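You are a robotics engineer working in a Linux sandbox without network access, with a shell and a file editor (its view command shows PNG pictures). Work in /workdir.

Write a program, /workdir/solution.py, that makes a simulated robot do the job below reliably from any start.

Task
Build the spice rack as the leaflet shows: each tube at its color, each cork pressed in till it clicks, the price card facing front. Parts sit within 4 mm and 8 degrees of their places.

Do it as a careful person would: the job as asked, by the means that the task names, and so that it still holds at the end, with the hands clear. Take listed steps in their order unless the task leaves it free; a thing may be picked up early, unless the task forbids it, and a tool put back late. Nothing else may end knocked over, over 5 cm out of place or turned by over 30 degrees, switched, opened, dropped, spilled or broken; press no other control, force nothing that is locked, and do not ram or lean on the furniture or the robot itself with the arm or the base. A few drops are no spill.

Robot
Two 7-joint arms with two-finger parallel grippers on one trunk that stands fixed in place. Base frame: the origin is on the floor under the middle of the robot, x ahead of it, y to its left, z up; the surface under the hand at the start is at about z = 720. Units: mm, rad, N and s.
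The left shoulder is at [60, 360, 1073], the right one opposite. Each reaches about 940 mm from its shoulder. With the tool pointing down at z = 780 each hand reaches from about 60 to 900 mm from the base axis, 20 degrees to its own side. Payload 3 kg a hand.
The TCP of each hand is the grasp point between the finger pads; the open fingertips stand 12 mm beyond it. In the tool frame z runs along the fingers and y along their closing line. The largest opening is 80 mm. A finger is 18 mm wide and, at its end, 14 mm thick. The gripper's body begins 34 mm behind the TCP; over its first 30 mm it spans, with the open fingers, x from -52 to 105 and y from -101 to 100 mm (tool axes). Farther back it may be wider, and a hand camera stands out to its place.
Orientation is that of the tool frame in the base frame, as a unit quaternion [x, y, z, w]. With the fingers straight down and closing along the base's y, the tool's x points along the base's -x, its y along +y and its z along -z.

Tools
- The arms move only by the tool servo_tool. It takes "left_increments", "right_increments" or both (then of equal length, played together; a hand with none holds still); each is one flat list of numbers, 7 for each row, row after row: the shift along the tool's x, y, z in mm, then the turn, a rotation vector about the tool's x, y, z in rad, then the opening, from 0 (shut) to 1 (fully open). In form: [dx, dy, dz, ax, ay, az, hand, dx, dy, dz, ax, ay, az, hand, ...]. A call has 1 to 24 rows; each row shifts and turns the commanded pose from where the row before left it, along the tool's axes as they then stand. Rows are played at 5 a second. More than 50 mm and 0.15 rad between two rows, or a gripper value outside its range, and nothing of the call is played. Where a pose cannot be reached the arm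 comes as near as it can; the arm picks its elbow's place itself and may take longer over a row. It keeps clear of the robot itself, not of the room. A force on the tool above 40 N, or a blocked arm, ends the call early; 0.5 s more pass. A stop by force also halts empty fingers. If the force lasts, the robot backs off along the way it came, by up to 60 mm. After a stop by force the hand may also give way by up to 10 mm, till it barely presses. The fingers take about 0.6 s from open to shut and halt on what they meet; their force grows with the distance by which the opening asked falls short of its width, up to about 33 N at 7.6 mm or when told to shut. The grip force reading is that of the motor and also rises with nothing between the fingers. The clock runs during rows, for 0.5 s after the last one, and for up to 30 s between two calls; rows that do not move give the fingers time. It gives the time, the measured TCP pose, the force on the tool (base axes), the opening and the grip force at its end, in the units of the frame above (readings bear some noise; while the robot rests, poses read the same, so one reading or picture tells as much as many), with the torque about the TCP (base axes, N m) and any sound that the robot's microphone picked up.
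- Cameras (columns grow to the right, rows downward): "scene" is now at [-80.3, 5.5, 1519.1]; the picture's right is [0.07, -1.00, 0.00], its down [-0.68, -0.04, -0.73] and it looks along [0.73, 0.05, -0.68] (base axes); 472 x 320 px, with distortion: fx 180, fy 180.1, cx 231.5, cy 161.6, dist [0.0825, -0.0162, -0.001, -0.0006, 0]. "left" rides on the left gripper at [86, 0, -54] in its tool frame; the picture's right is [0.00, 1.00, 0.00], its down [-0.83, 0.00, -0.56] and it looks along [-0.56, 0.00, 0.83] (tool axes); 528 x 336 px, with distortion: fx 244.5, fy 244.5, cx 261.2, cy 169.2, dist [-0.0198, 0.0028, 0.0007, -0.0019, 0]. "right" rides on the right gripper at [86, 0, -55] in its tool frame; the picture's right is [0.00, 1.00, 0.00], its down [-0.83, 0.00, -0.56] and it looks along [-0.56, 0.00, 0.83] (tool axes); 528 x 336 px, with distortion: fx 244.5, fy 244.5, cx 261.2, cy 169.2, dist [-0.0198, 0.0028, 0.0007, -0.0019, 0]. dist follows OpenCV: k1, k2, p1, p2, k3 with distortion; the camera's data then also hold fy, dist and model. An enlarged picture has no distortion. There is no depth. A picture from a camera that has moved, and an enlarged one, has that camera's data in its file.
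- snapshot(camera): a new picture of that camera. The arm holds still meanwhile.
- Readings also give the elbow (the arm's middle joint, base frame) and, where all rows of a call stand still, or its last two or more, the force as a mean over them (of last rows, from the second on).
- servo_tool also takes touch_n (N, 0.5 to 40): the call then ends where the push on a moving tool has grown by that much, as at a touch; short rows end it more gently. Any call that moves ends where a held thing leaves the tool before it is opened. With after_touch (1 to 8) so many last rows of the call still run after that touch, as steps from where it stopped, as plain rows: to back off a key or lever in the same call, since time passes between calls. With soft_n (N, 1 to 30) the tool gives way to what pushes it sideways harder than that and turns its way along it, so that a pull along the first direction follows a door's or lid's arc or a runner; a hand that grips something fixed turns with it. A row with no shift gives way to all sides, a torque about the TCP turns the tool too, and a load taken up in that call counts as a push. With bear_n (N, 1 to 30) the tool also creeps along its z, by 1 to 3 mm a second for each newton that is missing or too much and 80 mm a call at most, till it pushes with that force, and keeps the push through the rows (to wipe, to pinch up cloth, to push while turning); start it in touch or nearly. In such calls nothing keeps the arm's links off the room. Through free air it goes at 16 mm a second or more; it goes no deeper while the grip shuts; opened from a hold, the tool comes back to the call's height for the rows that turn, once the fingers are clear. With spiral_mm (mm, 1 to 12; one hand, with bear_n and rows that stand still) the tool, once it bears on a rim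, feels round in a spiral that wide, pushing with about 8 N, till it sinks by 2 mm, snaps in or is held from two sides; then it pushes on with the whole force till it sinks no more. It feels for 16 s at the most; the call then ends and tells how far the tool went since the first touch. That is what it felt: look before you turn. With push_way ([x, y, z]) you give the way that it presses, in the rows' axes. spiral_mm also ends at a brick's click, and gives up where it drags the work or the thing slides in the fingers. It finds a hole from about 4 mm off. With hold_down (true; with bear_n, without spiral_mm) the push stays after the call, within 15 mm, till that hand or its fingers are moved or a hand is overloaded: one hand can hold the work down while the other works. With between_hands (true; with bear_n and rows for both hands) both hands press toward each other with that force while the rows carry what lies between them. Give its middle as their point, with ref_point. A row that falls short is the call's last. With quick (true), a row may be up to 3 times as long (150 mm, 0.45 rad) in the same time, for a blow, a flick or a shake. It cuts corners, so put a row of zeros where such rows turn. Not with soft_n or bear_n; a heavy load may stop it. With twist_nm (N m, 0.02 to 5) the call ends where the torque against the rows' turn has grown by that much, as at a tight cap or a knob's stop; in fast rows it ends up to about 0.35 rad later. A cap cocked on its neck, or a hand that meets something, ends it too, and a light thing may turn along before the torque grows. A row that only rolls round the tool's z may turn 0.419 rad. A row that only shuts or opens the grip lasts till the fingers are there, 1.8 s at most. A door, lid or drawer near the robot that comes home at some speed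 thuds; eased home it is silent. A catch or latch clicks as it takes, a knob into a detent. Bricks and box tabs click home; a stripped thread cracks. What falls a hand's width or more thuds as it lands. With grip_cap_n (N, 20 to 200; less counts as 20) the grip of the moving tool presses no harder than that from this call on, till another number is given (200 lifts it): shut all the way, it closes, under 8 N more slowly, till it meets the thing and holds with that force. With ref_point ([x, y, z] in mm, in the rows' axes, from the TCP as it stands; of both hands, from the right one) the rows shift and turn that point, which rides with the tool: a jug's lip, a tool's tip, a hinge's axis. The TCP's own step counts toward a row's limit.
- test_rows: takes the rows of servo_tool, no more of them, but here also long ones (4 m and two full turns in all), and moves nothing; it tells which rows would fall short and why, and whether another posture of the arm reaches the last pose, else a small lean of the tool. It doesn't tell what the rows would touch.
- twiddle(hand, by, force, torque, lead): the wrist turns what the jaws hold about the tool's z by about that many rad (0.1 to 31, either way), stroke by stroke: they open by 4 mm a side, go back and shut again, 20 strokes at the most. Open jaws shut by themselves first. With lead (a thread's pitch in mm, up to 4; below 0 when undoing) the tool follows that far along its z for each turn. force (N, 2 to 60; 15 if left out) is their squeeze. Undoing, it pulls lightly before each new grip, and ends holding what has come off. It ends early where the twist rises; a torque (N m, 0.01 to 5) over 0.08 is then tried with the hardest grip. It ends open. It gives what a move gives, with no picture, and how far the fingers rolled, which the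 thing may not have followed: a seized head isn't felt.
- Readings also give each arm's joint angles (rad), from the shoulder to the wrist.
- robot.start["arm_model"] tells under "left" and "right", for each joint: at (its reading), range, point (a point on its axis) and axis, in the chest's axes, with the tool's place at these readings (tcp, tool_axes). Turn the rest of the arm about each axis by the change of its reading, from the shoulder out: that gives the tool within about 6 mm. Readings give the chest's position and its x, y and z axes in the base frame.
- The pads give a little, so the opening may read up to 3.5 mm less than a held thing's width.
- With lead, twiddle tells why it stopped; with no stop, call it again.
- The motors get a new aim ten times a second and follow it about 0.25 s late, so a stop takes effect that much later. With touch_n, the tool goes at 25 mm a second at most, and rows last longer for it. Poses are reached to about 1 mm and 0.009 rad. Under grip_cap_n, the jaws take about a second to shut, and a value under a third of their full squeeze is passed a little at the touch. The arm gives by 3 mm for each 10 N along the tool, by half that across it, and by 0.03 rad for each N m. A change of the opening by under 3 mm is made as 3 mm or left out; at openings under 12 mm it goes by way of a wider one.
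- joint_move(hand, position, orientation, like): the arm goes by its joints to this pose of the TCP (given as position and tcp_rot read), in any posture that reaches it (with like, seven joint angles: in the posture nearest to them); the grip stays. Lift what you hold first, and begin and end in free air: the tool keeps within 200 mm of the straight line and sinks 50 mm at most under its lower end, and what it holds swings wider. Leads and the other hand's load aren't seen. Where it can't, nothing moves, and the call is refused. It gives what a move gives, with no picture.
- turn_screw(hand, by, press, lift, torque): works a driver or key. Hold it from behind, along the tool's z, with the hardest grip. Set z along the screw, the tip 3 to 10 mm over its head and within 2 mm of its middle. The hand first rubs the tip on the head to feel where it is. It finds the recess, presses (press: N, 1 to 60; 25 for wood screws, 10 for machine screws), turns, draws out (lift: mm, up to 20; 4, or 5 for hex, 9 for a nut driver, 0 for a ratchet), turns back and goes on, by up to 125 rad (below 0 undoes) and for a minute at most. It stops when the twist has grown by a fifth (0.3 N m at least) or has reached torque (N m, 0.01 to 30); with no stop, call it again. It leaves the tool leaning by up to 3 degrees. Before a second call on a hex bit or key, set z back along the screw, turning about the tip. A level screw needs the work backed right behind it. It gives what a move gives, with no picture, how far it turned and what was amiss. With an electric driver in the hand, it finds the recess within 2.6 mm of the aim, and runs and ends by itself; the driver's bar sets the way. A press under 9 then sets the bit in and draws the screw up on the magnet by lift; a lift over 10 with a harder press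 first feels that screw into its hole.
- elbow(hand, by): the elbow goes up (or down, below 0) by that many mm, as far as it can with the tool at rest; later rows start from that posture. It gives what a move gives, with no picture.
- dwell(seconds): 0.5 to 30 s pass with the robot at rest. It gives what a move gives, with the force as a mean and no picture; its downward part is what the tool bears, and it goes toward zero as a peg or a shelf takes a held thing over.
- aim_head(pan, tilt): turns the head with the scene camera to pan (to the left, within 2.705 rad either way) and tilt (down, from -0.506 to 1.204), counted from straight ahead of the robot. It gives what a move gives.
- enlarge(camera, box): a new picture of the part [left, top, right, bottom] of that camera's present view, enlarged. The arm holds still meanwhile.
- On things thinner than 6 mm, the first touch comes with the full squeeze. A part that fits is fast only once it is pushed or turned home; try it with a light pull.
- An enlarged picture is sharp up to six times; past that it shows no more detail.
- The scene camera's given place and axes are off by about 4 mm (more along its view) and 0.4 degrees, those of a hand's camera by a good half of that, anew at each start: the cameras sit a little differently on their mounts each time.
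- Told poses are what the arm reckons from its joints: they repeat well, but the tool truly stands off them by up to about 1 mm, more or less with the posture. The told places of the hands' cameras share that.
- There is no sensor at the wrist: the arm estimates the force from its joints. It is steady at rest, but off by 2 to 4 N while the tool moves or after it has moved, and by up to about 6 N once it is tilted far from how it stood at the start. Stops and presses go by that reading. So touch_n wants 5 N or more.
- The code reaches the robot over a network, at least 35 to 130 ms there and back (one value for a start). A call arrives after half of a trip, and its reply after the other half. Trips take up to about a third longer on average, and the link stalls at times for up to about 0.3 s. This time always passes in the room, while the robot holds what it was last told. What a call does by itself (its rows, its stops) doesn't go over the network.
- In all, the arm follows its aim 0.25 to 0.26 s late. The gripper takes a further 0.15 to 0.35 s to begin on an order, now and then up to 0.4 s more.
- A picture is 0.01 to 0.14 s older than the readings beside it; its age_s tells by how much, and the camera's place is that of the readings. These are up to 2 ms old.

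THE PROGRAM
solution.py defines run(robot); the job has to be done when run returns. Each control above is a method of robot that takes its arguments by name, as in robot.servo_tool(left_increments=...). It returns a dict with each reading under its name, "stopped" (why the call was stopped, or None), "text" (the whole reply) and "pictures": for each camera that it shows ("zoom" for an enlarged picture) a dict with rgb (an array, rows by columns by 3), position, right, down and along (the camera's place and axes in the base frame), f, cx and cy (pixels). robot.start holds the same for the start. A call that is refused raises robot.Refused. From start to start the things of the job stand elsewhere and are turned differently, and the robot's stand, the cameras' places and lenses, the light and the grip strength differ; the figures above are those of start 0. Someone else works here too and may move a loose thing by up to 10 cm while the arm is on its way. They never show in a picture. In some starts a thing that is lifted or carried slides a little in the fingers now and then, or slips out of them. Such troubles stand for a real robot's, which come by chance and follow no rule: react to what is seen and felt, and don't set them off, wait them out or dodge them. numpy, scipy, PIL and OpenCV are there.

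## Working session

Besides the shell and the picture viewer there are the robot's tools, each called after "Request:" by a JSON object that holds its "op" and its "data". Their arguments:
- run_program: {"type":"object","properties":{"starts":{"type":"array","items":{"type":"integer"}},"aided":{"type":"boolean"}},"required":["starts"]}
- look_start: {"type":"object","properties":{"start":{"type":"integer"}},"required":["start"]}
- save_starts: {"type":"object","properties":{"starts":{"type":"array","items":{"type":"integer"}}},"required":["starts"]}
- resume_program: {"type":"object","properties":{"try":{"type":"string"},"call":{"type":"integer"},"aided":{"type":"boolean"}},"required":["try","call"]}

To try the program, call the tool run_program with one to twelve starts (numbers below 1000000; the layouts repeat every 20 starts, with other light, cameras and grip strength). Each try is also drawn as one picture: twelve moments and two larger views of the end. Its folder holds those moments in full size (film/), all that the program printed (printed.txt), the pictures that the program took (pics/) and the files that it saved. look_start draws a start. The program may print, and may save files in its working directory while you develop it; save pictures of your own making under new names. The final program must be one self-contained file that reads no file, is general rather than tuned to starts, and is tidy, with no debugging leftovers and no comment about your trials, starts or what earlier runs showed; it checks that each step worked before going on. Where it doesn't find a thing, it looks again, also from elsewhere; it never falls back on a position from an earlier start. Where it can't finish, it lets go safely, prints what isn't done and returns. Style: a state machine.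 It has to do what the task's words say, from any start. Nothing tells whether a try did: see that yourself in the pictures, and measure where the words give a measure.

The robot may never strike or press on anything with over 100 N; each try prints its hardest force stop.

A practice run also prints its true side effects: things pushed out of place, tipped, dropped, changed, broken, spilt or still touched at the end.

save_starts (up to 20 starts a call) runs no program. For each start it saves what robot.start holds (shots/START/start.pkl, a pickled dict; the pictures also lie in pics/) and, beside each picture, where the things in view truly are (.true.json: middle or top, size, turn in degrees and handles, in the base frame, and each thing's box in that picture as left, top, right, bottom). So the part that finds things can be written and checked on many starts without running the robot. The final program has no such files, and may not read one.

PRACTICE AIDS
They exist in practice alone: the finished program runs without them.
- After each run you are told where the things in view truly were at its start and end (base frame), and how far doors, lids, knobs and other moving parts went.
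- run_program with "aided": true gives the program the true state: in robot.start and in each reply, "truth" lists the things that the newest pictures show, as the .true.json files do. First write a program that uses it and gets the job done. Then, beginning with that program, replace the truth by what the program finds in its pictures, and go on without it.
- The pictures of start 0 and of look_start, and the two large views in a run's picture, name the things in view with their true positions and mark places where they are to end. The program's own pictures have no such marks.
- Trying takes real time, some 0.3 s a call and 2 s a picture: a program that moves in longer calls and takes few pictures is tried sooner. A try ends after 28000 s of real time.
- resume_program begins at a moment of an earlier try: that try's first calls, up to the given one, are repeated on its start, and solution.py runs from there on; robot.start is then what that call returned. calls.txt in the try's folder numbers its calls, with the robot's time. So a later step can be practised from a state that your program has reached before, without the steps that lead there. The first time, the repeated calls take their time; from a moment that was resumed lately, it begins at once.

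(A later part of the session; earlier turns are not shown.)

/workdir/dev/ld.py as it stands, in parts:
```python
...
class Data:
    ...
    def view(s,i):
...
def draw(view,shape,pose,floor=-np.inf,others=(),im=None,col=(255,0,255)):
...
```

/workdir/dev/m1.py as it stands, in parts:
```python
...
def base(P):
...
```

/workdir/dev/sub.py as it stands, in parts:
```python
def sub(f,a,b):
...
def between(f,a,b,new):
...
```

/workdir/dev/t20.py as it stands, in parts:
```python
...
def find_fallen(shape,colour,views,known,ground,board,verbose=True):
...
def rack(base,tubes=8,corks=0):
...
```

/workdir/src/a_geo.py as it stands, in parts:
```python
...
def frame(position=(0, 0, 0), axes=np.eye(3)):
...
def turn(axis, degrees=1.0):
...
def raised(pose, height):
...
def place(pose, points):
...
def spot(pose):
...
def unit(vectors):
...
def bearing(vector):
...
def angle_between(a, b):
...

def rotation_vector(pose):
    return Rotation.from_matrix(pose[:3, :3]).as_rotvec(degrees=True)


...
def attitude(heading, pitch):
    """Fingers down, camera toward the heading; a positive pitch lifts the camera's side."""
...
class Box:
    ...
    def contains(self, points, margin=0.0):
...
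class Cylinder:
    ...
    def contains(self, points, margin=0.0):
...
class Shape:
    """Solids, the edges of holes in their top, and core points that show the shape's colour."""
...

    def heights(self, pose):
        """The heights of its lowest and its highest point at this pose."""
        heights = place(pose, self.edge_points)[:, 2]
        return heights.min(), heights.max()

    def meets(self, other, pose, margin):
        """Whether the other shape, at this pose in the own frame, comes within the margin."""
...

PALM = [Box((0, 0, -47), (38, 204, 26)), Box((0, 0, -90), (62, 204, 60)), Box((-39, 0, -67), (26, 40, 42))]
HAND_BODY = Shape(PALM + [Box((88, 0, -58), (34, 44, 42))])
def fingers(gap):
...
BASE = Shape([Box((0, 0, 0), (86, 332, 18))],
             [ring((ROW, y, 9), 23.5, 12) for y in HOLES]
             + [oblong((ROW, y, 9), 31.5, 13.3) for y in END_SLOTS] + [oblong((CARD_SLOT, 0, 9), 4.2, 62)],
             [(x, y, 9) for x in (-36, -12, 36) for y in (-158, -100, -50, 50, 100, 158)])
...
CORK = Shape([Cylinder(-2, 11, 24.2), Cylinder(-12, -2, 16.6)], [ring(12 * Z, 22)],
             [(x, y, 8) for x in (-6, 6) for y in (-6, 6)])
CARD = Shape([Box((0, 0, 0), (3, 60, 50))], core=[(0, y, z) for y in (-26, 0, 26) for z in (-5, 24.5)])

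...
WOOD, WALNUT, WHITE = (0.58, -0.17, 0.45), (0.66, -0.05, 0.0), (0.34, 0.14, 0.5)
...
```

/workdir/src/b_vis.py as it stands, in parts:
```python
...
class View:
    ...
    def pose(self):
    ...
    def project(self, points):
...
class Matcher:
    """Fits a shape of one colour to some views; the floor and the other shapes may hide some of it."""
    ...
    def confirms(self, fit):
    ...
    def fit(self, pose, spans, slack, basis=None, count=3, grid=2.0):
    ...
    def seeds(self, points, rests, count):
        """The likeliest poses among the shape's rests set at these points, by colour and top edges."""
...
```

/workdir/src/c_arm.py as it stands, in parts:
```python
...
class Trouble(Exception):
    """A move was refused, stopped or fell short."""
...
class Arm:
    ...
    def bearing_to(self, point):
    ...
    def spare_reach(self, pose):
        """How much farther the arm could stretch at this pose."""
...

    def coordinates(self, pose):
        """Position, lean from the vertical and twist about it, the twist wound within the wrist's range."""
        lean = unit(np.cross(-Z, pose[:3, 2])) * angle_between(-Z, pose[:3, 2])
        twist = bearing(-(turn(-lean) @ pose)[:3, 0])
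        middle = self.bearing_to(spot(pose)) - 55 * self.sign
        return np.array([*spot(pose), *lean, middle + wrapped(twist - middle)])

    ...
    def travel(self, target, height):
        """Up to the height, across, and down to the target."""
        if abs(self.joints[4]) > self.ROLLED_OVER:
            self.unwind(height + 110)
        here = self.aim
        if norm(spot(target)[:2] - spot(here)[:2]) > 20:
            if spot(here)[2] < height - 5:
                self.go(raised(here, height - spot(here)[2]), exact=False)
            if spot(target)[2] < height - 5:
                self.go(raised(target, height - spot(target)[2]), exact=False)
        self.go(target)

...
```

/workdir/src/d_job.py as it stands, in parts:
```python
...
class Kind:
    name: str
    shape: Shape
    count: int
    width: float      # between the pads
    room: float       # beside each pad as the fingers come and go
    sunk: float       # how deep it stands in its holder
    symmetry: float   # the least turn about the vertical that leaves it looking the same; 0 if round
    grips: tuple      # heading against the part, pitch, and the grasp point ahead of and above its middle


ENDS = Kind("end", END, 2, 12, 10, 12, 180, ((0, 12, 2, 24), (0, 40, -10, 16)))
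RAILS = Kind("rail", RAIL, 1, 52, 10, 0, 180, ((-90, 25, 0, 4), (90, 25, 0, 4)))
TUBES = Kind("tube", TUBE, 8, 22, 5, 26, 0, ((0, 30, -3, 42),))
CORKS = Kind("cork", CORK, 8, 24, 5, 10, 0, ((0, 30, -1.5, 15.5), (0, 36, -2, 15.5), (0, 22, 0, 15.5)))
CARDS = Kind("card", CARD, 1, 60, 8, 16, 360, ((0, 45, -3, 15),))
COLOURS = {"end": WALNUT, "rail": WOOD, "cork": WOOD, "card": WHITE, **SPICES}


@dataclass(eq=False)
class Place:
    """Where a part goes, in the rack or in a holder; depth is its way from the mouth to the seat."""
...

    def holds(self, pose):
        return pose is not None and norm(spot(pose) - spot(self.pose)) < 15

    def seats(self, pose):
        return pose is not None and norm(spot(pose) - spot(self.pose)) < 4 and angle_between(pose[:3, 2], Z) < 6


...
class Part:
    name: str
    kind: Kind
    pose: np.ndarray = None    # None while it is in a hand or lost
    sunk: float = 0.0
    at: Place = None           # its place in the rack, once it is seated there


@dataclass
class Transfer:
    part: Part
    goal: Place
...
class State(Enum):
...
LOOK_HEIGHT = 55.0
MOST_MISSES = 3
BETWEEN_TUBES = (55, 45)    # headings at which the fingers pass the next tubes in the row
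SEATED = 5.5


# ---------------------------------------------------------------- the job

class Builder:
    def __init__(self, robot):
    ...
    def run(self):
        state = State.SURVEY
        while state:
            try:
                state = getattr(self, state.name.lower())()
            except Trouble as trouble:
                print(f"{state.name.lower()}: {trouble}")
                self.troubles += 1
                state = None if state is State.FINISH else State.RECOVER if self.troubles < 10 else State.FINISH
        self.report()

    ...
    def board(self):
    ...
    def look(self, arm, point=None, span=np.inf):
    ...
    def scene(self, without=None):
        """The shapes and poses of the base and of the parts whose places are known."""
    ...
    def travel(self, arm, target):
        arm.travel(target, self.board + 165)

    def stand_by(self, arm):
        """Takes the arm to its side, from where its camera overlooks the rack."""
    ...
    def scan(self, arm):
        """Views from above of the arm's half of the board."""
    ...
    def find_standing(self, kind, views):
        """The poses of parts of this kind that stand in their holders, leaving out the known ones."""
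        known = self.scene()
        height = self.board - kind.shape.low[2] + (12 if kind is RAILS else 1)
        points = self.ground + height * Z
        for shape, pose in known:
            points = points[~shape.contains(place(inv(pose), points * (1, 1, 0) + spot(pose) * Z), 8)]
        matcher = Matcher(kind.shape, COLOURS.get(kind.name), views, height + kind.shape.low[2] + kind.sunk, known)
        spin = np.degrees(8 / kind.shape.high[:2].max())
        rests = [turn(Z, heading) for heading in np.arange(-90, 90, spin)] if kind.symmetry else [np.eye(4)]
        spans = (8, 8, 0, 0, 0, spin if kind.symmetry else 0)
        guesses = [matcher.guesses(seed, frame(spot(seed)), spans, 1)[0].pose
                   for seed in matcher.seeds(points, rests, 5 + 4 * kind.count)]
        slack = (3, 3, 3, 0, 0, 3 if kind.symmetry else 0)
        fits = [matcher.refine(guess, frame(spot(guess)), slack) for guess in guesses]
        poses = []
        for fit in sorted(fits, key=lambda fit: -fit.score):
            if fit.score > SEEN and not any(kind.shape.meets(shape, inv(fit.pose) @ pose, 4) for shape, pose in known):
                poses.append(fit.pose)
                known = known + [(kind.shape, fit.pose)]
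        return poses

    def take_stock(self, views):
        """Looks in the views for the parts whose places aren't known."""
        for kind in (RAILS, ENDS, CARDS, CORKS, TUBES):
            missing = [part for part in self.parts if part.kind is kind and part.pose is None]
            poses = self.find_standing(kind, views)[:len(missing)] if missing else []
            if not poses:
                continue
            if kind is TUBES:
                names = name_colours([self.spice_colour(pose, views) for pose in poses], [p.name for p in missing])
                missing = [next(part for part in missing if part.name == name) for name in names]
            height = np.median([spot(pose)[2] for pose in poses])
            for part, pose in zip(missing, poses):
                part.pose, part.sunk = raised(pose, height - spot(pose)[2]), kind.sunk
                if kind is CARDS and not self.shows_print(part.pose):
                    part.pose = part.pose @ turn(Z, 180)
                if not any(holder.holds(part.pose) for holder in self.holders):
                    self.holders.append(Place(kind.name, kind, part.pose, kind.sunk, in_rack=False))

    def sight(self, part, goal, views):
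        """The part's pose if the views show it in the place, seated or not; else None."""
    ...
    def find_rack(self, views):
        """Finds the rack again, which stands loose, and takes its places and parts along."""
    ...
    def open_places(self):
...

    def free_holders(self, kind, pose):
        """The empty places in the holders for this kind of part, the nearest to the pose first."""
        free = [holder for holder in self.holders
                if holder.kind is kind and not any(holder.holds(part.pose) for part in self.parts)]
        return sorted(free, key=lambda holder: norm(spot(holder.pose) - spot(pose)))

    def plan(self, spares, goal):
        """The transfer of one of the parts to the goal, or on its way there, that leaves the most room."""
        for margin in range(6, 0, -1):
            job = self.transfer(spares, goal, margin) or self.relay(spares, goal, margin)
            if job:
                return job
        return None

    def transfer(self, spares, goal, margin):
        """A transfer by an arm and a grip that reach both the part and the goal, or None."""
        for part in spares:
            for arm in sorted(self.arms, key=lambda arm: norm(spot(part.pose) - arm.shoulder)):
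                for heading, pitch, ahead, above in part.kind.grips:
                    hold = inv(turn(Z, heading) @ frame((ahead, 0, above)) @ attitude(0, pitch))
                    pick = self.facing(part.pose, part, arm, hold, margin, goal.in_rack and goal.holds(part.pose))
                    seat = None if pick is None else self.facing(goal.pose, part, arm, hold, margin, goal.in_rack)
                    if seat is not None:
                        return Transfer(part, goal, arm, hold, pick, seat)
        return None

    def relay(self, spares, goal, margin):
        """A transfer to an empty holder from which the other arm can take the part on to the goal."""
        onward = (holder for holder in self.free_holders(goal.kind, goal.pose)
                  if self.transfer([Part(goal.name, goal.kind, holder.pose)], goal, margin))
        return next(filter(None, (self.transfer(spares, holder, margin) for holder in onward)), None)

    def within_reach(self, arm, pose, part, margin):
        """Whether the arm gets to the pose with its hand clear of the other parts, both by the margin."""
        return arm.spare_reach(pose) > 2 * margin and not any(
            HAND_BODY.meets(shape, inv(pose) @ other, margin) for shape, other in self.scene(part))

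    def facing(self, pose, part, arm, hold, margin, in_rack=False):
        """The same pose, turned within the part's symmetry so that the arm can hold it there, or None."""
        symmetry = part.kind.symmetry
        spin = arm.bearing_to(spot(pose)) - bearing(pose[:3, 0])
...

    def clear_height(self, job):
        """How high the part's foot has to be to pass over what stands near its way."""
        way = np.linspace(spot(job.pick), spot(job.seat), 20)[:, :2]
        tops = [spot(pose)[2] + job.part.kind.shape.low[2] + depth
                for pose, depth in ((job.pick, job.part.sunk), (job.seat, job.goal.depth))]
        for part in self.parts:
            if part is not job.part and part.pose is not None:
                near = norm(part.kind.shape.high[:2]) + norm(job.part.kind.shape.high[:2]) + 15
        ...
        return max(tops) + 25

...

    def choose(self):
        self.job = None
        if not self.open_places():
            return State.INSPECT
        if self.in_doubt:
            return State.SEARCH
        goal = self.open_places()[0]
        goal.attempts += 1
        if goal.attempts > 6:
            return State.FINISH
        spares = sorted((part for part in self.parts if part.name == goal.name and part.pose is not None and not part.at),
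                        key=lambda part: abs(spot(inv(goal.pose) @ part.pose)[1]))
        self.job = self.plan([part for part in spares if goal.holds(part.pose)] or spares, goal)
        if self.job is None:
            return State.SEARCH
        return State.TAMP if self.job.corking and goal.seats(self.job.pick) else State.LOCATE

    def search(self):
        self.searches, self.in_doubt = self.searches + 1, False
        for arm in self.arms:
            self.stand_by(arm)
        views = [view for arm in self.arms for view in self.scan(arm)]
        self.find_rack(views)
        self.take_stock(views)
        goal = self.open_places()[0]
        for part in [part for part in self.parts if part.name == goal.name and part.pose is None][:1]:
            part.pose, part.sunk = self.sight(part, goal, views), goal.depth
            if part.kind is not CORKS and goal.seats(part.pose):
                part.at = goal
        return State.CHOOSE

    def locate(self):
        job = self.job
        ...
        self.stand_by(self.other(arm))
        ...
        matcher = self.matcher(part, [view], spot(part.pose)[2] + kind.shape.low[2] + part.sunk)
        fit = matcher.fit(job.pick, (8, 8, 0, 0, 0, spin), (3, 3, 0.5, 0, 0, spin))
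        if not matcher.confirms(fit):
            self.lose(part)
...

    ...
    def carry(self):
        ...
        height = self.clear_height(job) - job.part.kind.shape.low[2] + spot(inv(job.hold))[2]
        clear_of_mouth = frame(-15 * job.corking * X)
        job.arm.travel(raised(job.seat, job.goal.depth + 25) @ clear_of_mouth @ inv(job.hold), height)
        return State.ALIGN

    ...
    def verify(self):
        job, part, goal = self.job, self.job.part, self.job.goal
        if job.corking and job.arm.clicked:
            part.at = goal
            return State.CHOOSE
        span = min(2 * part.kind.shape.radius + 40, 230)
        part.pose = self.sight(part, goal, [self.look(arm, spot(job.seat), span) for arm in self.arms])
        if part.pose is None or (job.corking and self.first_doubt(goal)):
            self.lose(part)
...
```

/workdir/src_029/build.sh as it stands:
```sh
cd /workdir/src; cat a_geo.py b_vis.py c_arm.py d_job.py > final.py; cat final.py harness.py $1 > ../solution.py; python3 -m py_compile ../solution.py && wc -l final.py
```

```bash
cd /workdir; cat > dev/t21.py <<'EOF'
exec(open('dev/t20.py').read().split("if __name__")[0])
D=Data('030_start28')
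known=rack(D.base,8,2)+[(CORK,frame((746,-155,744)))]
ims=[]
for ids in ([130,131,132,133,134,135,136,137],[138]):
    views=[D.view(i) for i in ids]; m=Matcher(CORK,WOOD,views,others=known)
    out=[]
    for lean in (0,30,50,70,90):
        fits=[m.fit(frame((770,-145,753))@turn(Z,h)@turn(Y,-lean),(9,9,6,0,0,0),(3,3,3,8,8,8),count=1,grid=3) for h in range(0,360,30 if lean else 400)]
        f=max(fits,key=lambda f:f.score); out.append(f)
        print(lean,spot(f.pose),f"lean {angle_between(Z,f.pose[:3,2]):.0f} head {bearing(-f.pose[:3,2]):.0f} s={f.score:.2f}")
    f=max(out,key=lambda f:f.score)
    for v in ([views[4],views[5],views[6]] if len(views)>1 else views):
        im=draw(v,CORK,f.pose); u=v.project(spot(f.pose)).astype(int); r=50 if len(views)>1 else 100
        ims.append(cv2.resize(cv2.getRectSubPix(im,(2*r,2*r),tuple(map(float,u))),(330,330)))
cv2.imwrite('/tmp/m.png',np.hstack(ims))
EOF
python3 dev/t21.py
```

```text
0 [ 775.48 -144.06  751.75] lean 7 head -70 s=0.45
30 [ 776.05 -142.51  752.26] lean 22 head 37 s=0.42
50 [ 772.17 -144.47  754.47] lean 61 head -156 s=0.59
70 [ 772.19 -144.47  754.65] lean 64 head -156 s=0.59
90 [ 772.03 -144.9   756.66] lean 90 head -151 s=0.28
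0 [ 773.22 -145.39  748.51] lean 2 head 59 s=0.51
30 [ 770.6  -145.32  752.94] lean 22 head 149 s=0.54
50 [ 769.35 -145.49  748.12] lean 58 head -157 s=0.61
70 [ 769.73 -146.93  753.62] lean 63 head -158 s=0.63
90 [ 772.41 -144.1   746.81] lean 84 head -62 s=0.34
```

View /tmp/m.png

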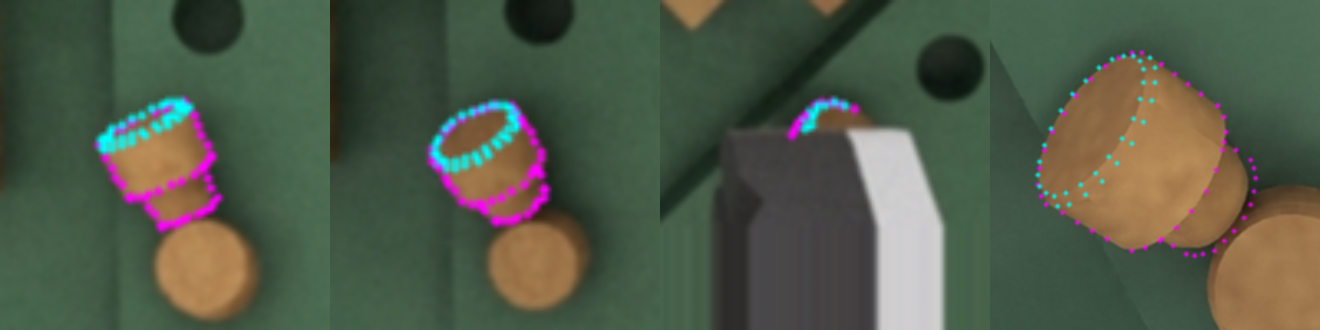

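```bash
cd /workdir; cat > /tmp/e3.py <<'EOF'
exec(open('/workdir/dev/sub.py').read())
F='d_job.py'
sub('a_geo.py','''def rotation_vector(pose):''','''def lean_of(pose):
    return angle_between(pose[:3, 2], Z)


def rotation_vector(pose):''')
sub(F,'''the grasp point ahead of and above its middle

''','''the grasp point ahead of and above its middle
    rescues: tuple = ()    # the grips for a part that has fallen over, its x axis up

    @cached_property
    def fingertips(self):
        return Shape(fingers(self.width + 2 * self.room)[::2])


def lying_grips(above):
    """Grips that only move a lying part: they leave no room to stand it up."""
    return (0, -70, 5.5, above), (0, -90, 5, above), (180, 90, -5, above), (180, 110, -5.5, above)

''')
sub(F,'''((0, 30, -3, 42),))''','''((0, 30, -3, 42),), ((0, -45, 5.5, 42), *lying_grips(0)))''')
sub(F,'''(0, 22, 0, 15.5)))''','''(0, 22, 0, 15.5)),
             ((0, -45, 5.5, 13), *lying_grips(7), (0, -135, 1.5, -5)))''')
sub(F,"angle_between(pose[:3, 2], Z) < 6","lean_of(pose) < 6")
sub(F,'''    at: Place = None           # its place in the rack, once it is seated there
''','''    at: Place = None           # its place in the rack, once it is seated there

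    @property
    def fallen(self):
        return self.pose is not None and lean_of(self.pose) > UPRIGHT
''')
sub(F,'''SEATED = 5.5
''','''SEATED = 5.5
UPRIGHT = 20.0
TRAVEL_HEIGHT = 200.0
SUPPORTS = (0, 13, 26)      # heights over the board, each within a few mm, at which a fallen part may rest
BENCH_POSES = ((0, 90), (-30, 90), (30, 90), (180, 115))    # heading and lean in which a fallen part is laid down
''')
sub(F,"arm.travel(target, self.board + 165)","arm.travel(target, self.board + TRAVEL_HEIGHT)")
sub(F,'''            poses = self.find_standing(kind, views)[:len(missing)] if missing else []
''','''            poses = self.find_standing(kind, views) if missing else []
            holders = [holder for holder in self.holders if holder.kind is kind]
            if kind.rescues and len(holders) >= kind.count:
                poses = [pose for pose in poses if any(holder.holds(pose, 7) for holder in holders)]
            poses = poses[:len(missing)]
''')
sub(F,'''    def holds(self, pose):
        return pose is not None and norm(spot(pose) - spot(self.pose)) < 15
''','''    def holds(self, pose, within=15):
        return pose is not None and norm(spot(pose) - spot(self.pose)) < within
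''')
sub(F,"return pose is not None and norm(spot(pose) - spot(self.pose)) < 4 and lean_of(pose) < 6","return self.holds(pose, 4) and lean_of(pose) < 6")
sub(F,'''        points = self.ground + height * Z
        for shape, pose in known:
            points = points[~shape.contains(place(inv(pose), points * (1, 1, 0) + spot(pose) * Z), 8)]
''','''        points = self.ground[~covered(self.ground, known)] + height * Z
''')
sub('a_geo.py','''PALM = [''','''def covered(points, things):
    """Which of the points lie in, over or under one of the things, given as shapes with their poses."""
    return np.any([shape.contains(place(inv(pose), points * (1, 1, 0) + spot(pose) * Z), 7) for shape, pose in things], axis=0)


PALM = [''')
sub('a_geo.py','''CARD = Shape(''','''HOLDER = Shape([Cylinder(-30, 0, 90)])
CARD = Shape(''')
sub(F,'''    def take_stock(self, views):''','''    def find_fallen(self, part, views):
        """The likeliest poses of a round part that lies, leans or stands outside its holder."""
        shape, known = part.kind.shape, self.scene()
        matcher = Matcher(shape, COLOURS[part.name], views, others=known)

        def rests(*leans):
            poses = [turn(Z, heading) @ turn(Y, -lean) for lean in leans for heading in range(0, 360, 18 if lean % 180 else 360)]
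            return [raised(pose, -shape.lowest(pose)) for pose in poses]

        ground = self.ground[~covered(self.ground, known[1:])]
        points = np.vstack([ground + (self.board + support) * Z for support in SUPPORTS])
        feet = [spot(seed) - spot(poses[0]) for poses in (rests(90), rests(0)) for seed in matcher.seeds(points, poses, 6)]
        feet = [foot for index, foot in enumerate(feet) if all(norm(foot - other) > 15 for other in feet[:index])]
        starts = [frame(foot) @ rest for foot in feet for rest in rests(0, 62, 90, 180)]
        guesses = [matcher.guesses(start, frame(spot(start)), (9, 9, 6, 0, 0, 0), 1, grid=3)[0] for start in starts]
        fits = [matcher.fit(guess.pose, (4, 2, 4, 10, 16, 0), (4, 3, 3, 6, 6, 0), guess.pose, count=1)
                for guess in sorted(guesses, key=lambda guess: -guess.score)[:8]]
        return [fit.pose for fit in fits if matcher.confirms(fit) and not covered(spot(fit.pose), known[1:])
                and not shape.meets(BASE, inv(fit.pose) @ self.base, -5)]

    def find_lost(self, part, views):
        """Looks for the part where it was being taken to, and all over the board."""
        goals = [goal for goal in self.open_places() if goal.name == part.name and goal.attempts]
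        poses = [self.sight(part, goal, views) for goal in goals]
        poses += self.find_fallen(part, views) if part.kind.rescues else []
        part.pose = max((pose for pose in poses if pose is not None), key=self.matcher(part, views).score, default=None)
        part.sunk = 0
        for goal in goals:
            if goal.holds(part.pose):
                part.sunk, part.at = goal.depth, goal if part.kind is not CORKS and goal.seats(part.pose) else None

    def take_stock(self, views):''')
sub('a_geo.py','''    def heights(self, pose):
        """The heights of its lowest and its highest point at this pose."""
        heights = place(pose, self.edge_points)[:, 2]
        return heights.min(), heights.max()
''','''    def lowest(self, pose):
        return place(pose, self.edge_points)[:, 2].min()
''')
between(F,"    def free_holders","    def clear_height",'''    def free_holders(self, kind, pose):
        """The empty places in the holders for this kind of part, the nearest to the pose first."""
        free = [holder for holder in self.holders if holder.kind is kind
                and not any(kind.shape.meets(shape, inv(holder.pose) @ other, 2) for shape, other in self.scene())]
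        return sorted(free, key=lambda holder: norm(spot(holder.pose) - spot(pose)))

    def plan(self, goal):
        """The next transfer toward the goal: of a part that is almost there, else of a fallen one, else of any."""
        spares = sorted((part for part in self.parts if part.name == goal.name and part.pose is not None and not part.at),
                        key=lambda part: abs(spot(inv(goal.pose) @ part.pose)[1]))
        there = [part for part in spares if goal.holds(part.pose)]
        fallen = [part for part in spares if part.fallen]
        if there:
            return self.route(there, goal)
        return self.route(fallen, goal) or self.lay_down(fallen) or self.route(spares, goal)

    def route(self, spares, goal):
        """The transfer of one of the parts to the goal, or on its way there, that leaves the most room."""
        for margin in range(6, 0, -1) if spares else ():
            job = self.transfer(spares, goal, margin) or self.relay(spares, goal, margin)
            if job:
                return job
        return None

    def transfer(self, spares, goal, margin):
        """A transfer by an arm and a grip that reach both the part and the goal, or None."""
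        for part in spares:
            for arm in sorted(self.arms, key=lambda arm: norm(spot(part.pose) - arm.shoulder)):
                for heading, pitch, ahead, above in part.kind.rescues if part.fallen else part.kind.grips:
                    hold = inv(turn(Z, heading) @ frame((ahead, 0, above)) @ attitude(0, pitch))
                    pick = self.facing(part.pose, part, arm, hold, margin, goal.in_rack and goal.holds(part.pose))
                    seat = None if pick is None else self.facing(goal.pose, part, arm, hold, margin, goal.in_rack)
                    if seat is not None:
                        return Transfer(part, goal, arm, hold, pick, seat)
        return None

    def relay(self, spares, goal, margin):
        """A transfer to an empty holder from which the other arm can take the part on to the goal."""
        onward = (holder for holder in self.free_holders(goal.kind, goal.pose)
                  if self.transfer([Part(goal.name, goal.kind, holder.pose)], goal, margin))
        return next(filter(None, (self.transfer(spares, holder, margin) for holder in onward)), None)

    def lay_down(self, fallen):
        """A transfer of a fallen part to the spot that the rail has left, where it is easier to take."""
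        bench = next(spot(holder.pose) * (1, 1, 0) for holder in self.holders if holder.kind is RAILS) if fallen else None
        for part, (heading, lean) in itertools.product(fallen, BENCH_POSES):
            rest = frame(bench) @ turn(Z, heading) @ turn(Y, -lean)
            rest = raised(rest, self.board - part.kind.shape.lowest(rest))
            job = self.transfer([part], Place(part.name, part.kind, rest, 0, in_rack=False), 1)
            if job:
                return job
        return None

    def within_reach(self, arm, pose, part, margin):
        """Whether the arm gets to the pose with its hand clear of the other things, both by the margin."""
        things = self.scene(part)
        mouths = [(HOLDER, raised(frame(spot(holder.pose)), holder.kind.shape.low[2] + holder.depth)) for holder in self.holders]
        return (arm.spare_reach(pose) > 2 * margin and HAND_BODY.lowest(pose) > self.board + margin
                and not any(HAND_BODY.meets(shape, inv(pose) @ other, margin) for shape, other in things + mouths)
                and not any(part.kind.fingertips.meets(shape, inv(pose) @ other, -1.5) for shape, other in things))

    def facing(self, pose, part, arm, hold, margin, in_rack=False):
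        """The same pose, turned within the part's symmetry so that the arm can hold it there, or None."""
        symmetry, away = part.kind.symmetry, arm.bearing_to(spot(pose))
        pointing = bearing((pose @ inv(hold))[:3, 2])
        if symmetry:
            spins = [symmetry * round((away - bearing(pose[:3, 0])) / symmetry)]
        elif UPRIGHT < lean_of(pose) < 180 - UPRIGHT:
            spins = [0] if arm.spare_twist(pose @ inv(hold)) > 0 else []
        elif in_rack:
            spins = bearing(self.base[:3, 0]) - pointing - arm.sign * np.array(BETWEEN_TUBES)
        else:
            spins = away - pointing + np.array(sorted(range(-30, 31, 3), key=abs))
        poses = (pose @ turn(Z, spin * np.sign(pose[2, 2])) for spin in spins)
        return next((pose for pose in poses if self.within_reach(arm, pose @ inv(hold), part, margin)), None)

''')
sub('c_arm.py','''    def coordinates(self, pose):''','''    def middle_twist(self, pose):
        return self.bearing_to(spot(pose)) - 55 * self.sign

    def spare_twist(self, pose):
        """How much farther the wrist could turn at this pose."""
        return 150 - abs(self.coordinates(pose)[6] - self.middle_twist(pose))

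    def coordinates(self, pose):''')
sub('c_arm.py',"        middle = self.bearing_to(spot(pose)) - 55 * self.sign\n","        middle = self.middle_twist(pose)\n")
sub('c_arm.py',"        if norm(spot(target)[:2] - spot(here)[:2]) > 20:","        if norm(spot(target)[:2] - spot(here)[:2]) > 20 or norm(rotation_vector(inv(here) @ target)) > 20:")
between(F,"    def choose(self):","    def locate(self):",'''    def choose(self):
        self.job, goals = None, self.open_places()
        if not goals:
            return State.INSPECT
        if self.in_doubt:
            return State.SEARCH
        step = [goal for goal in goals if goal.kind is goals[0].kind and goal.attempts < MOST_ATTEMPTS]
        for goal in step:
            self.job = self.plan(goal)
            if self.job:
                goal.attempts += 1
                return State.TAMP if self.job.corking and goal.seats(self.job.pick) else State.LOCATE
        if not step:
            return State.FINISH
        self.in_doubt = True
        raise Trouble(f"no {step[0].kind.name} is in sight and within reach")

    def search(self):
        self.searches, self.in_doubt = self.searches + 1, False
        for arm in self.arms:
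            self.stand_by(arm)
        views = [view for arm in self.arms for view in self.scan(arm)]
        self.find_rack(views)
        self.take_stock(views)
        for part in self.parts:
            if part.pose is None:
                self.find_lost(part, views)
        return State.CHOOSE

''')
sub(F,"MOST_MISSES = 3\n","MOST_MISSES, MOST_ATTEMPTS, MOST_TROUBLES = 3, 8, 12\n")
sub(F,"self.troubles < 10","self.troubles < MOST_TROUBLES")
sub(F,'''        fit = matcher.fit(job.pick, (8, 8, 0, 0, 0, spin), (3, 3, 0.5, 0, 0, spin))
''','''        if part.fallen:
            fit = matcher.fit(job.pick, (4, 8, 8, 8, 8, 0), (1.5, 3, 3, 5, 5, 0), job.pick)
        else:
            fit = matcher.fit(job.pick, (8, 8, 0, 0, 0, spin), (3, 3, 0.5, 0, 0, spin))
''')
sub(F,'''        clear_of_mouth = frame(-15 * job.corking * X)
        job.arm.travel(raised(job.seat, job.goal.depth + 25) @ clear_of_mouth @ inv(job.hold), height)
''','''        if lean_of(job.pick) > UPRIGHT:
            height = max(height, self.board + TRAVEL_HEIGHT)
        target = raised(job.seat, job.goal.depth + 25) @ inv(job.hold)
        clear_of_mouth = frame(-15 * job.corking * unit(target[:3, 2] * (1, 1, 0)))
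        job.arm.travel(clear_of_mouth @ target, height)
''')
sub(F,'''        if job.corking and job.arm.clicked:
            part.at = goal
            return State.CHOOSE
        span = min(2 * part.kind.shape.radius + 40, 230)
        part.pose = self.sight(part, goal, [self.look(arm, spot(job.seat), span) for arm in self.arms])
        if part.pose is None''','''        if job.corking and job.arm.clicked:
            part.at = goal
            return State.CHOOSE
        span = min(2 * part.kind.shape.radius + 40, 230)
        part.pose = None if part.fallen else self.sight(part, goal, [self.look(arm, spot(job.seat), span) for arm in self.arms])
        if part.pose is None''')
EOF
python3 /tmp/e3.py && sh src/build.sh && python3 dev/t6.py
```

```text
1419 final.py
end    left  [672. 305. 767.] -> [824. -82. 772.] pitch 40 reach 273 12 body 15 15 fingers 15 15 0.0s
end    left  [672. 375. 767.] -> [824. 222. 772.] pitch 12 reach 224 63 body 14 7 fingers 15 15 0.0s
rail   left  [677.  70. 745.] -> [824.  70. 801.] pitch 25 reach 138 11 body 15 15 fingers 15 15 0.0s
yellow left  [857. 393. 779.] -> [824. 189. 785.] pitch 30 reach 93 87 body 7 15 fingers -1 6 0.0s
red    left  [767. 341. 779.] -> [824. 155. 785.] pitch 30 reach 182 82 body 15 9 fingers 0 0 0.0s
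green  left  [857. 289. 779.] -> [824. 121. 785.] pitch 30 reach 91 75 body 7 9 fingers -1 0 0.0s
cream  left  [767. 445. 779.] -> [824.  87. 785.] pitch 30 reach 177 66 body 15 9 fingers -1 0 0.0s
brown  left  [767. 289. 779.] -> [824.  53. 785.] pitch 30 reach 179 56 body 13 9 fingers 15 0 0.0s
pink   left  [857. 341. 779.] -> [824.  19. 785.] pitch 30 reach 94 44 body 15 9 fingers 15 0 0.0s
black  left  [767. 393. 779.] -> [824. -15. 785.] pitch 30 reach 181 32 body 15 9 fingers 15 0 0.0s
purple left  [857. 445. 779.] -> [824. -49. 785.] pitch 30 reach 89 18 body 15 9 fingers 15 0 0.0s
cork   left  [ 747. -155.  744.] -> [824. 189. 837.] pitch 36 reach 26 98 body 6 15 fingers 4 5 0.1s
cork   right [ 812. -155.  744.] -> [ 747. -155.  744.] pitch 30 reach 95 150 body 6 6 fingers 5 7 0.4s
cork   left  [ 747. -155.  744.] -> [824. 155. 837.] pitch 36 reach 26 93 body 6 15 fingers 4 3 0.1s
cork   right [ 747. -207.  744.] -> [ 747. -155.  744.] pitch 30 reach 166 150 body 8 6 fingers 5 15 0.4s
cork   left  [ 747. -155.  744.] -> [824. 121. 837.] pitch 36 reach 26 86 body 6 12 fingers 15 3 0.1s
cork   right [ 812. -207.  744.] -> [824.  87. 837.] pitch 36 reach 113 13 body 8 15 fingers 5 2 0.0s
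cork   right [ 747. -259.  744.] -> [824.  53. 837.] pitch 30 reach 176 18 body 12 15 fingers 6 2 0.0s
cork   right [ 812. -259.  744.] -> [824.  19. 837.] pitch 30 reach 115 32 body 14 15 fingers 5 2 0.0s
cork   right [ 747. -311.  744.] -> [824. -15. 837.] pitch 30 reach 181 45 body 15 15 fingers 15 2 0.0s
cork   right [ 812. -311.  744.] -> [824. -49. 837.] pitch 30 reach 120 57 body 15 15 fingers 15 2 0.0s
card   right [ 667. -175.  754.] -> [782.  70. 760.] pitch 45 reach 243 47 body 15 7 fingers 15 12 0.0s
State.INSPECT
```

```bash
cd /workdir; cat > dev/t22.py <<'EOF'
src=open('dev/t6.py').read().split("if __name__")[0]
import sys,collections
rng=np.random.default_rng(int(sys.argv[2])) if 0 else None
import numpy as np
rng=np.random.default_rng(1)
def setup(done):
    g={}; exec(src,g); b=g['b']
    while len(b.open_places())>20-done:
        b.choose(); j=b.job; j.part.pose,j.part.at=j.seat,j.goal if j.goal.in_rack else None
    return g,b
kind=sys.argv[1]; res=collections.Counter()
for trial in range(int(sys.argv[2])):
    done=rng.integers(11,19) if kind=='cork' else rng.integers(3,11)
    g,b=setup(done); globals().update({k:v for k,v in g.items() if k not in('b','rng','r','kind')})
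    b.choose(); part=b.job.part; home=spot(part.pose).copy(); part.pose=None; shape=part.kind.shape
    for _ in range(200):
        p=home+np.r_[rng.normal(0,35,2),0]; lean=rng.choice([63,90,90,180]) if kind=='cork' else 90; h=rng.uniform(0,360)
        sup=(742 if 721<p[0]<838 and -337<p[1]<-129 else 755 if 741<p[0]<883 and 263<p[1]<471 else 747 if 769<p[0]<855 and -96<p[1]<236 else 729)
        rest=frame((p[0],p[1],0))@turn(Z,h)@turn(Y,-lean); rest=raised(rest,sup-shape.lowest(rest))
        if not any(shape.meets(s,inv(rest)@o,0) for s,o in b.scene()[1:]): break
    part.pose=rest; part.sunk=0; steps=[]; t=time.time()
    try:
        while True:
            s=b.choose()
            if s is not State.LOCATE: break
            j=b.job
            if j.part is part: steps.append(f"{j.arm.side[0]}{angle_between(-Z,j.hold[:3,2]):.0f}"+('R' if j.goal.in_rack else 'B' if j.goal.depth==0 else 'H')+f"@{20-len(b.open_places())}")
            j.part.pose,j.part.at=j.seat,j.goal if j.goal.in_rack else None
            if lean_of(j.seat)>100: j.part.pose=raised(j.seat@turn(Y,25),-2)
    except Trouble as e: s='stuck'
    res[str(s)]+=1
    print(done,spot(rest),f"lean {lean} head {h:.0f}",steps,s,f"{time.time()-t:.0f}s")
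print(res)
EOF
(python3 dev/t22.py cork 40 > /tmp/c.txt 2>&1 &) ; python3 dev/t22.py tube 25; sleep 100; cat /tmp/c.txt
```

```text
6 [795.76 456.57 766.  ] lean 90 head 342 ['l90B@10', 'l45H@10', 'l30R@10'] State.INSPECT 4s
7 [798.69 304.62 766.  ] lean 90 head 298 ['l90B@9', 'l45H@9', 'l30R@9'] State.INSPECT 3s
5 [876.13 263.22 766.  ] lean 90 head 284 [] stuck 3s
6 [750.13 465.96 766.  ] lean 90 head 48 ['l90B@6', 'r45R@6'] State.INSPECT 2s
6 [739.63 436.   740.  ] lean 90 head 270 ['l45H@6', 'l30R@6'] State.INSPECT 1s
6 [757.35 490.29 740.  ] lean 90 head 353 ['l45H@6', 'l30R@6'] State.INSPECT 1s
8 [790.88 334.88 766.  ] lean 90 head 100 ['l70B@8', 'r45R@8'] State.INSPECT 2s
10 [864.48 452.61 766.  ] lean 90 head 42 ['l45H@10', 'l30R@10'] State.INSPECT 1s
6 [753.78 516.5  740.  ] lean 90 head 330 ['l90B@6', 'r45R@6'] State.INSPECT 2s
7 [790.21 271.01 766.  ] lean 90 head 165 ['l110B@9', 'l45H@9', 'l30R@9'] State.INSPECT 4s
5 [854.48 255.93 740.  ] lean 90 head 183 [] stuck 5s
3 [860.34 394.25 766.  ] lean 90 head 53 ['l45R@9'] State.INSPECT 4s
7 [798.19 300.23 766.  ] lean 90 head 69 ['l70B@7', 'r45R@7'] State.INSPECT 2s
9 [792.61 375.45 766.  ] lean 90 head 29 ['l45H@9', 'l30R@9'] State.INSPECT 1s
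4 [732.62 302.24 740.  ] lean 90 head 101 ['l70B@7', 'l45H@7', 'l30R@7'] State.INSPECT 4s
9 [750.66 401.24 766.  ] lean 90 head 290 ['l90B@9', 'r45R@9'] State.INSPECT 2s
10 [865.9  487.86 740.  ] lean 90 head 322 [] stuck 1s
10 [828.62 471.33 740.  ] lean 90 head 9 ['l70B@10', 'r45R@10'] State.INSPECT 3s
6 [751.4  472.14 740.  ] lean 90 head 277 ['l45H@6', 'l30R@6'] State.INSPECT 1s
8 [799.92 299.17 766.  ] lean 90 head 23 ['l45H@8', 'l30R@8'] State.INSPECT 1s
9 [744.59 392.96 766.  ] lean 90 head 114 ['l45H@9', 'l30R@9'] State.INSPECT 1s
9 [783.39 423.67 766.  ] lean 90 head 143 ['l90B@9', 'r45R@9'] State.INSPECT 2s
7 [757.94 325.95 766.  ] lean 90 head 38 ['l45H@7', 'l30R@7'] State.INSPECT 1s
3 [868.65 370.21 766.  ] lean 90 head 312 [] stuck 4s
5 [820.81 312.31 766.  ] lean 90 head 302 ['l90B@9', 'l45H@9', 'l30R@9'] State.INSPECT 4s
Counter({'State.INSPECT': 21, 'stuck': 4})
```

```bash
cd /workdir; ls; ls src dev runs | head -150; cat /tmp/c.txt | tail -50; wc -l src/*.py
```

```text
__pycache__
dev
mont.py
pics
runs
shots
solution.py
src
src_029
start0
dev:
bf.sh
col.py
e1.py
e2.py
e3.py
e4.py
e5.py
e6.py
e7.py
e8.py
f1.py
f2.py
f3.py
ld.py
leaf.py
lg.sh
lib0.py
m1.pkl
m1.py
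m2.py
meas.py
pic.py
reach.py
refit.py
sm.py
sub.py
t1.py
t10.py
t11.py
t12.py
t13.py
t14.py
t15.py
t16.py
t17.py
t2.py
t20.py
t21.py
t22.py
t3.py
t4.py
t5.py
t6.py
t7.py
t8.py
t9.py
tv.py
v1.py

runs:
002_start0
003_start0
004_start0
005_start0
006_start0
007_start0
008_start0
008_start1
009_start0
010_start0
010_start1
010_start2
010_start3
010_start4
010_start5
011_start0
012_start1
012_start6
013_start0
013_start1
013_start2
014_start0
015_start1
016_start1
017_start7
017_start8
018_start10
018_start9
021_start11
021_start12
021_start13
021_start14
021_start15
021_start16
022_start10
023_start11
023_start12
023_start13
023_start14
023_start15
023_start16
024_start17
024_start18
024_start19
024_start20
024_start21
024_start22
024_start23
024_start24
024_start25
024_start26
024_start27
024_start28
025_start1
025_start2
025_start3
026_start1
027_start1
028_start1
029_start18
029_start19
029_start20
029_start24
029_start25
029_start26
030_start27
030_start28
030_start29
030_start30
030_start31
030_start32

src:
a_geo.py
b_vis.py
build.sh
c_arm.py
d_job.py
final.py
harness.py
stop_survey.py
x_drop.py
x_j.py
x_probe.py
x_scen.py
   257 src/a_geo.py
   277 src/b_vis.py
   172 src/c_arm.py
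   713 src/d_job.py
  1419 src/final.py
   102 src/harness.py
     1 src/stop_survey.py
    32 src/x_drop.py
     4 src/x_j.py
     9 src/x_probe.py
    34 src/x_scen.py
  3020 total
```

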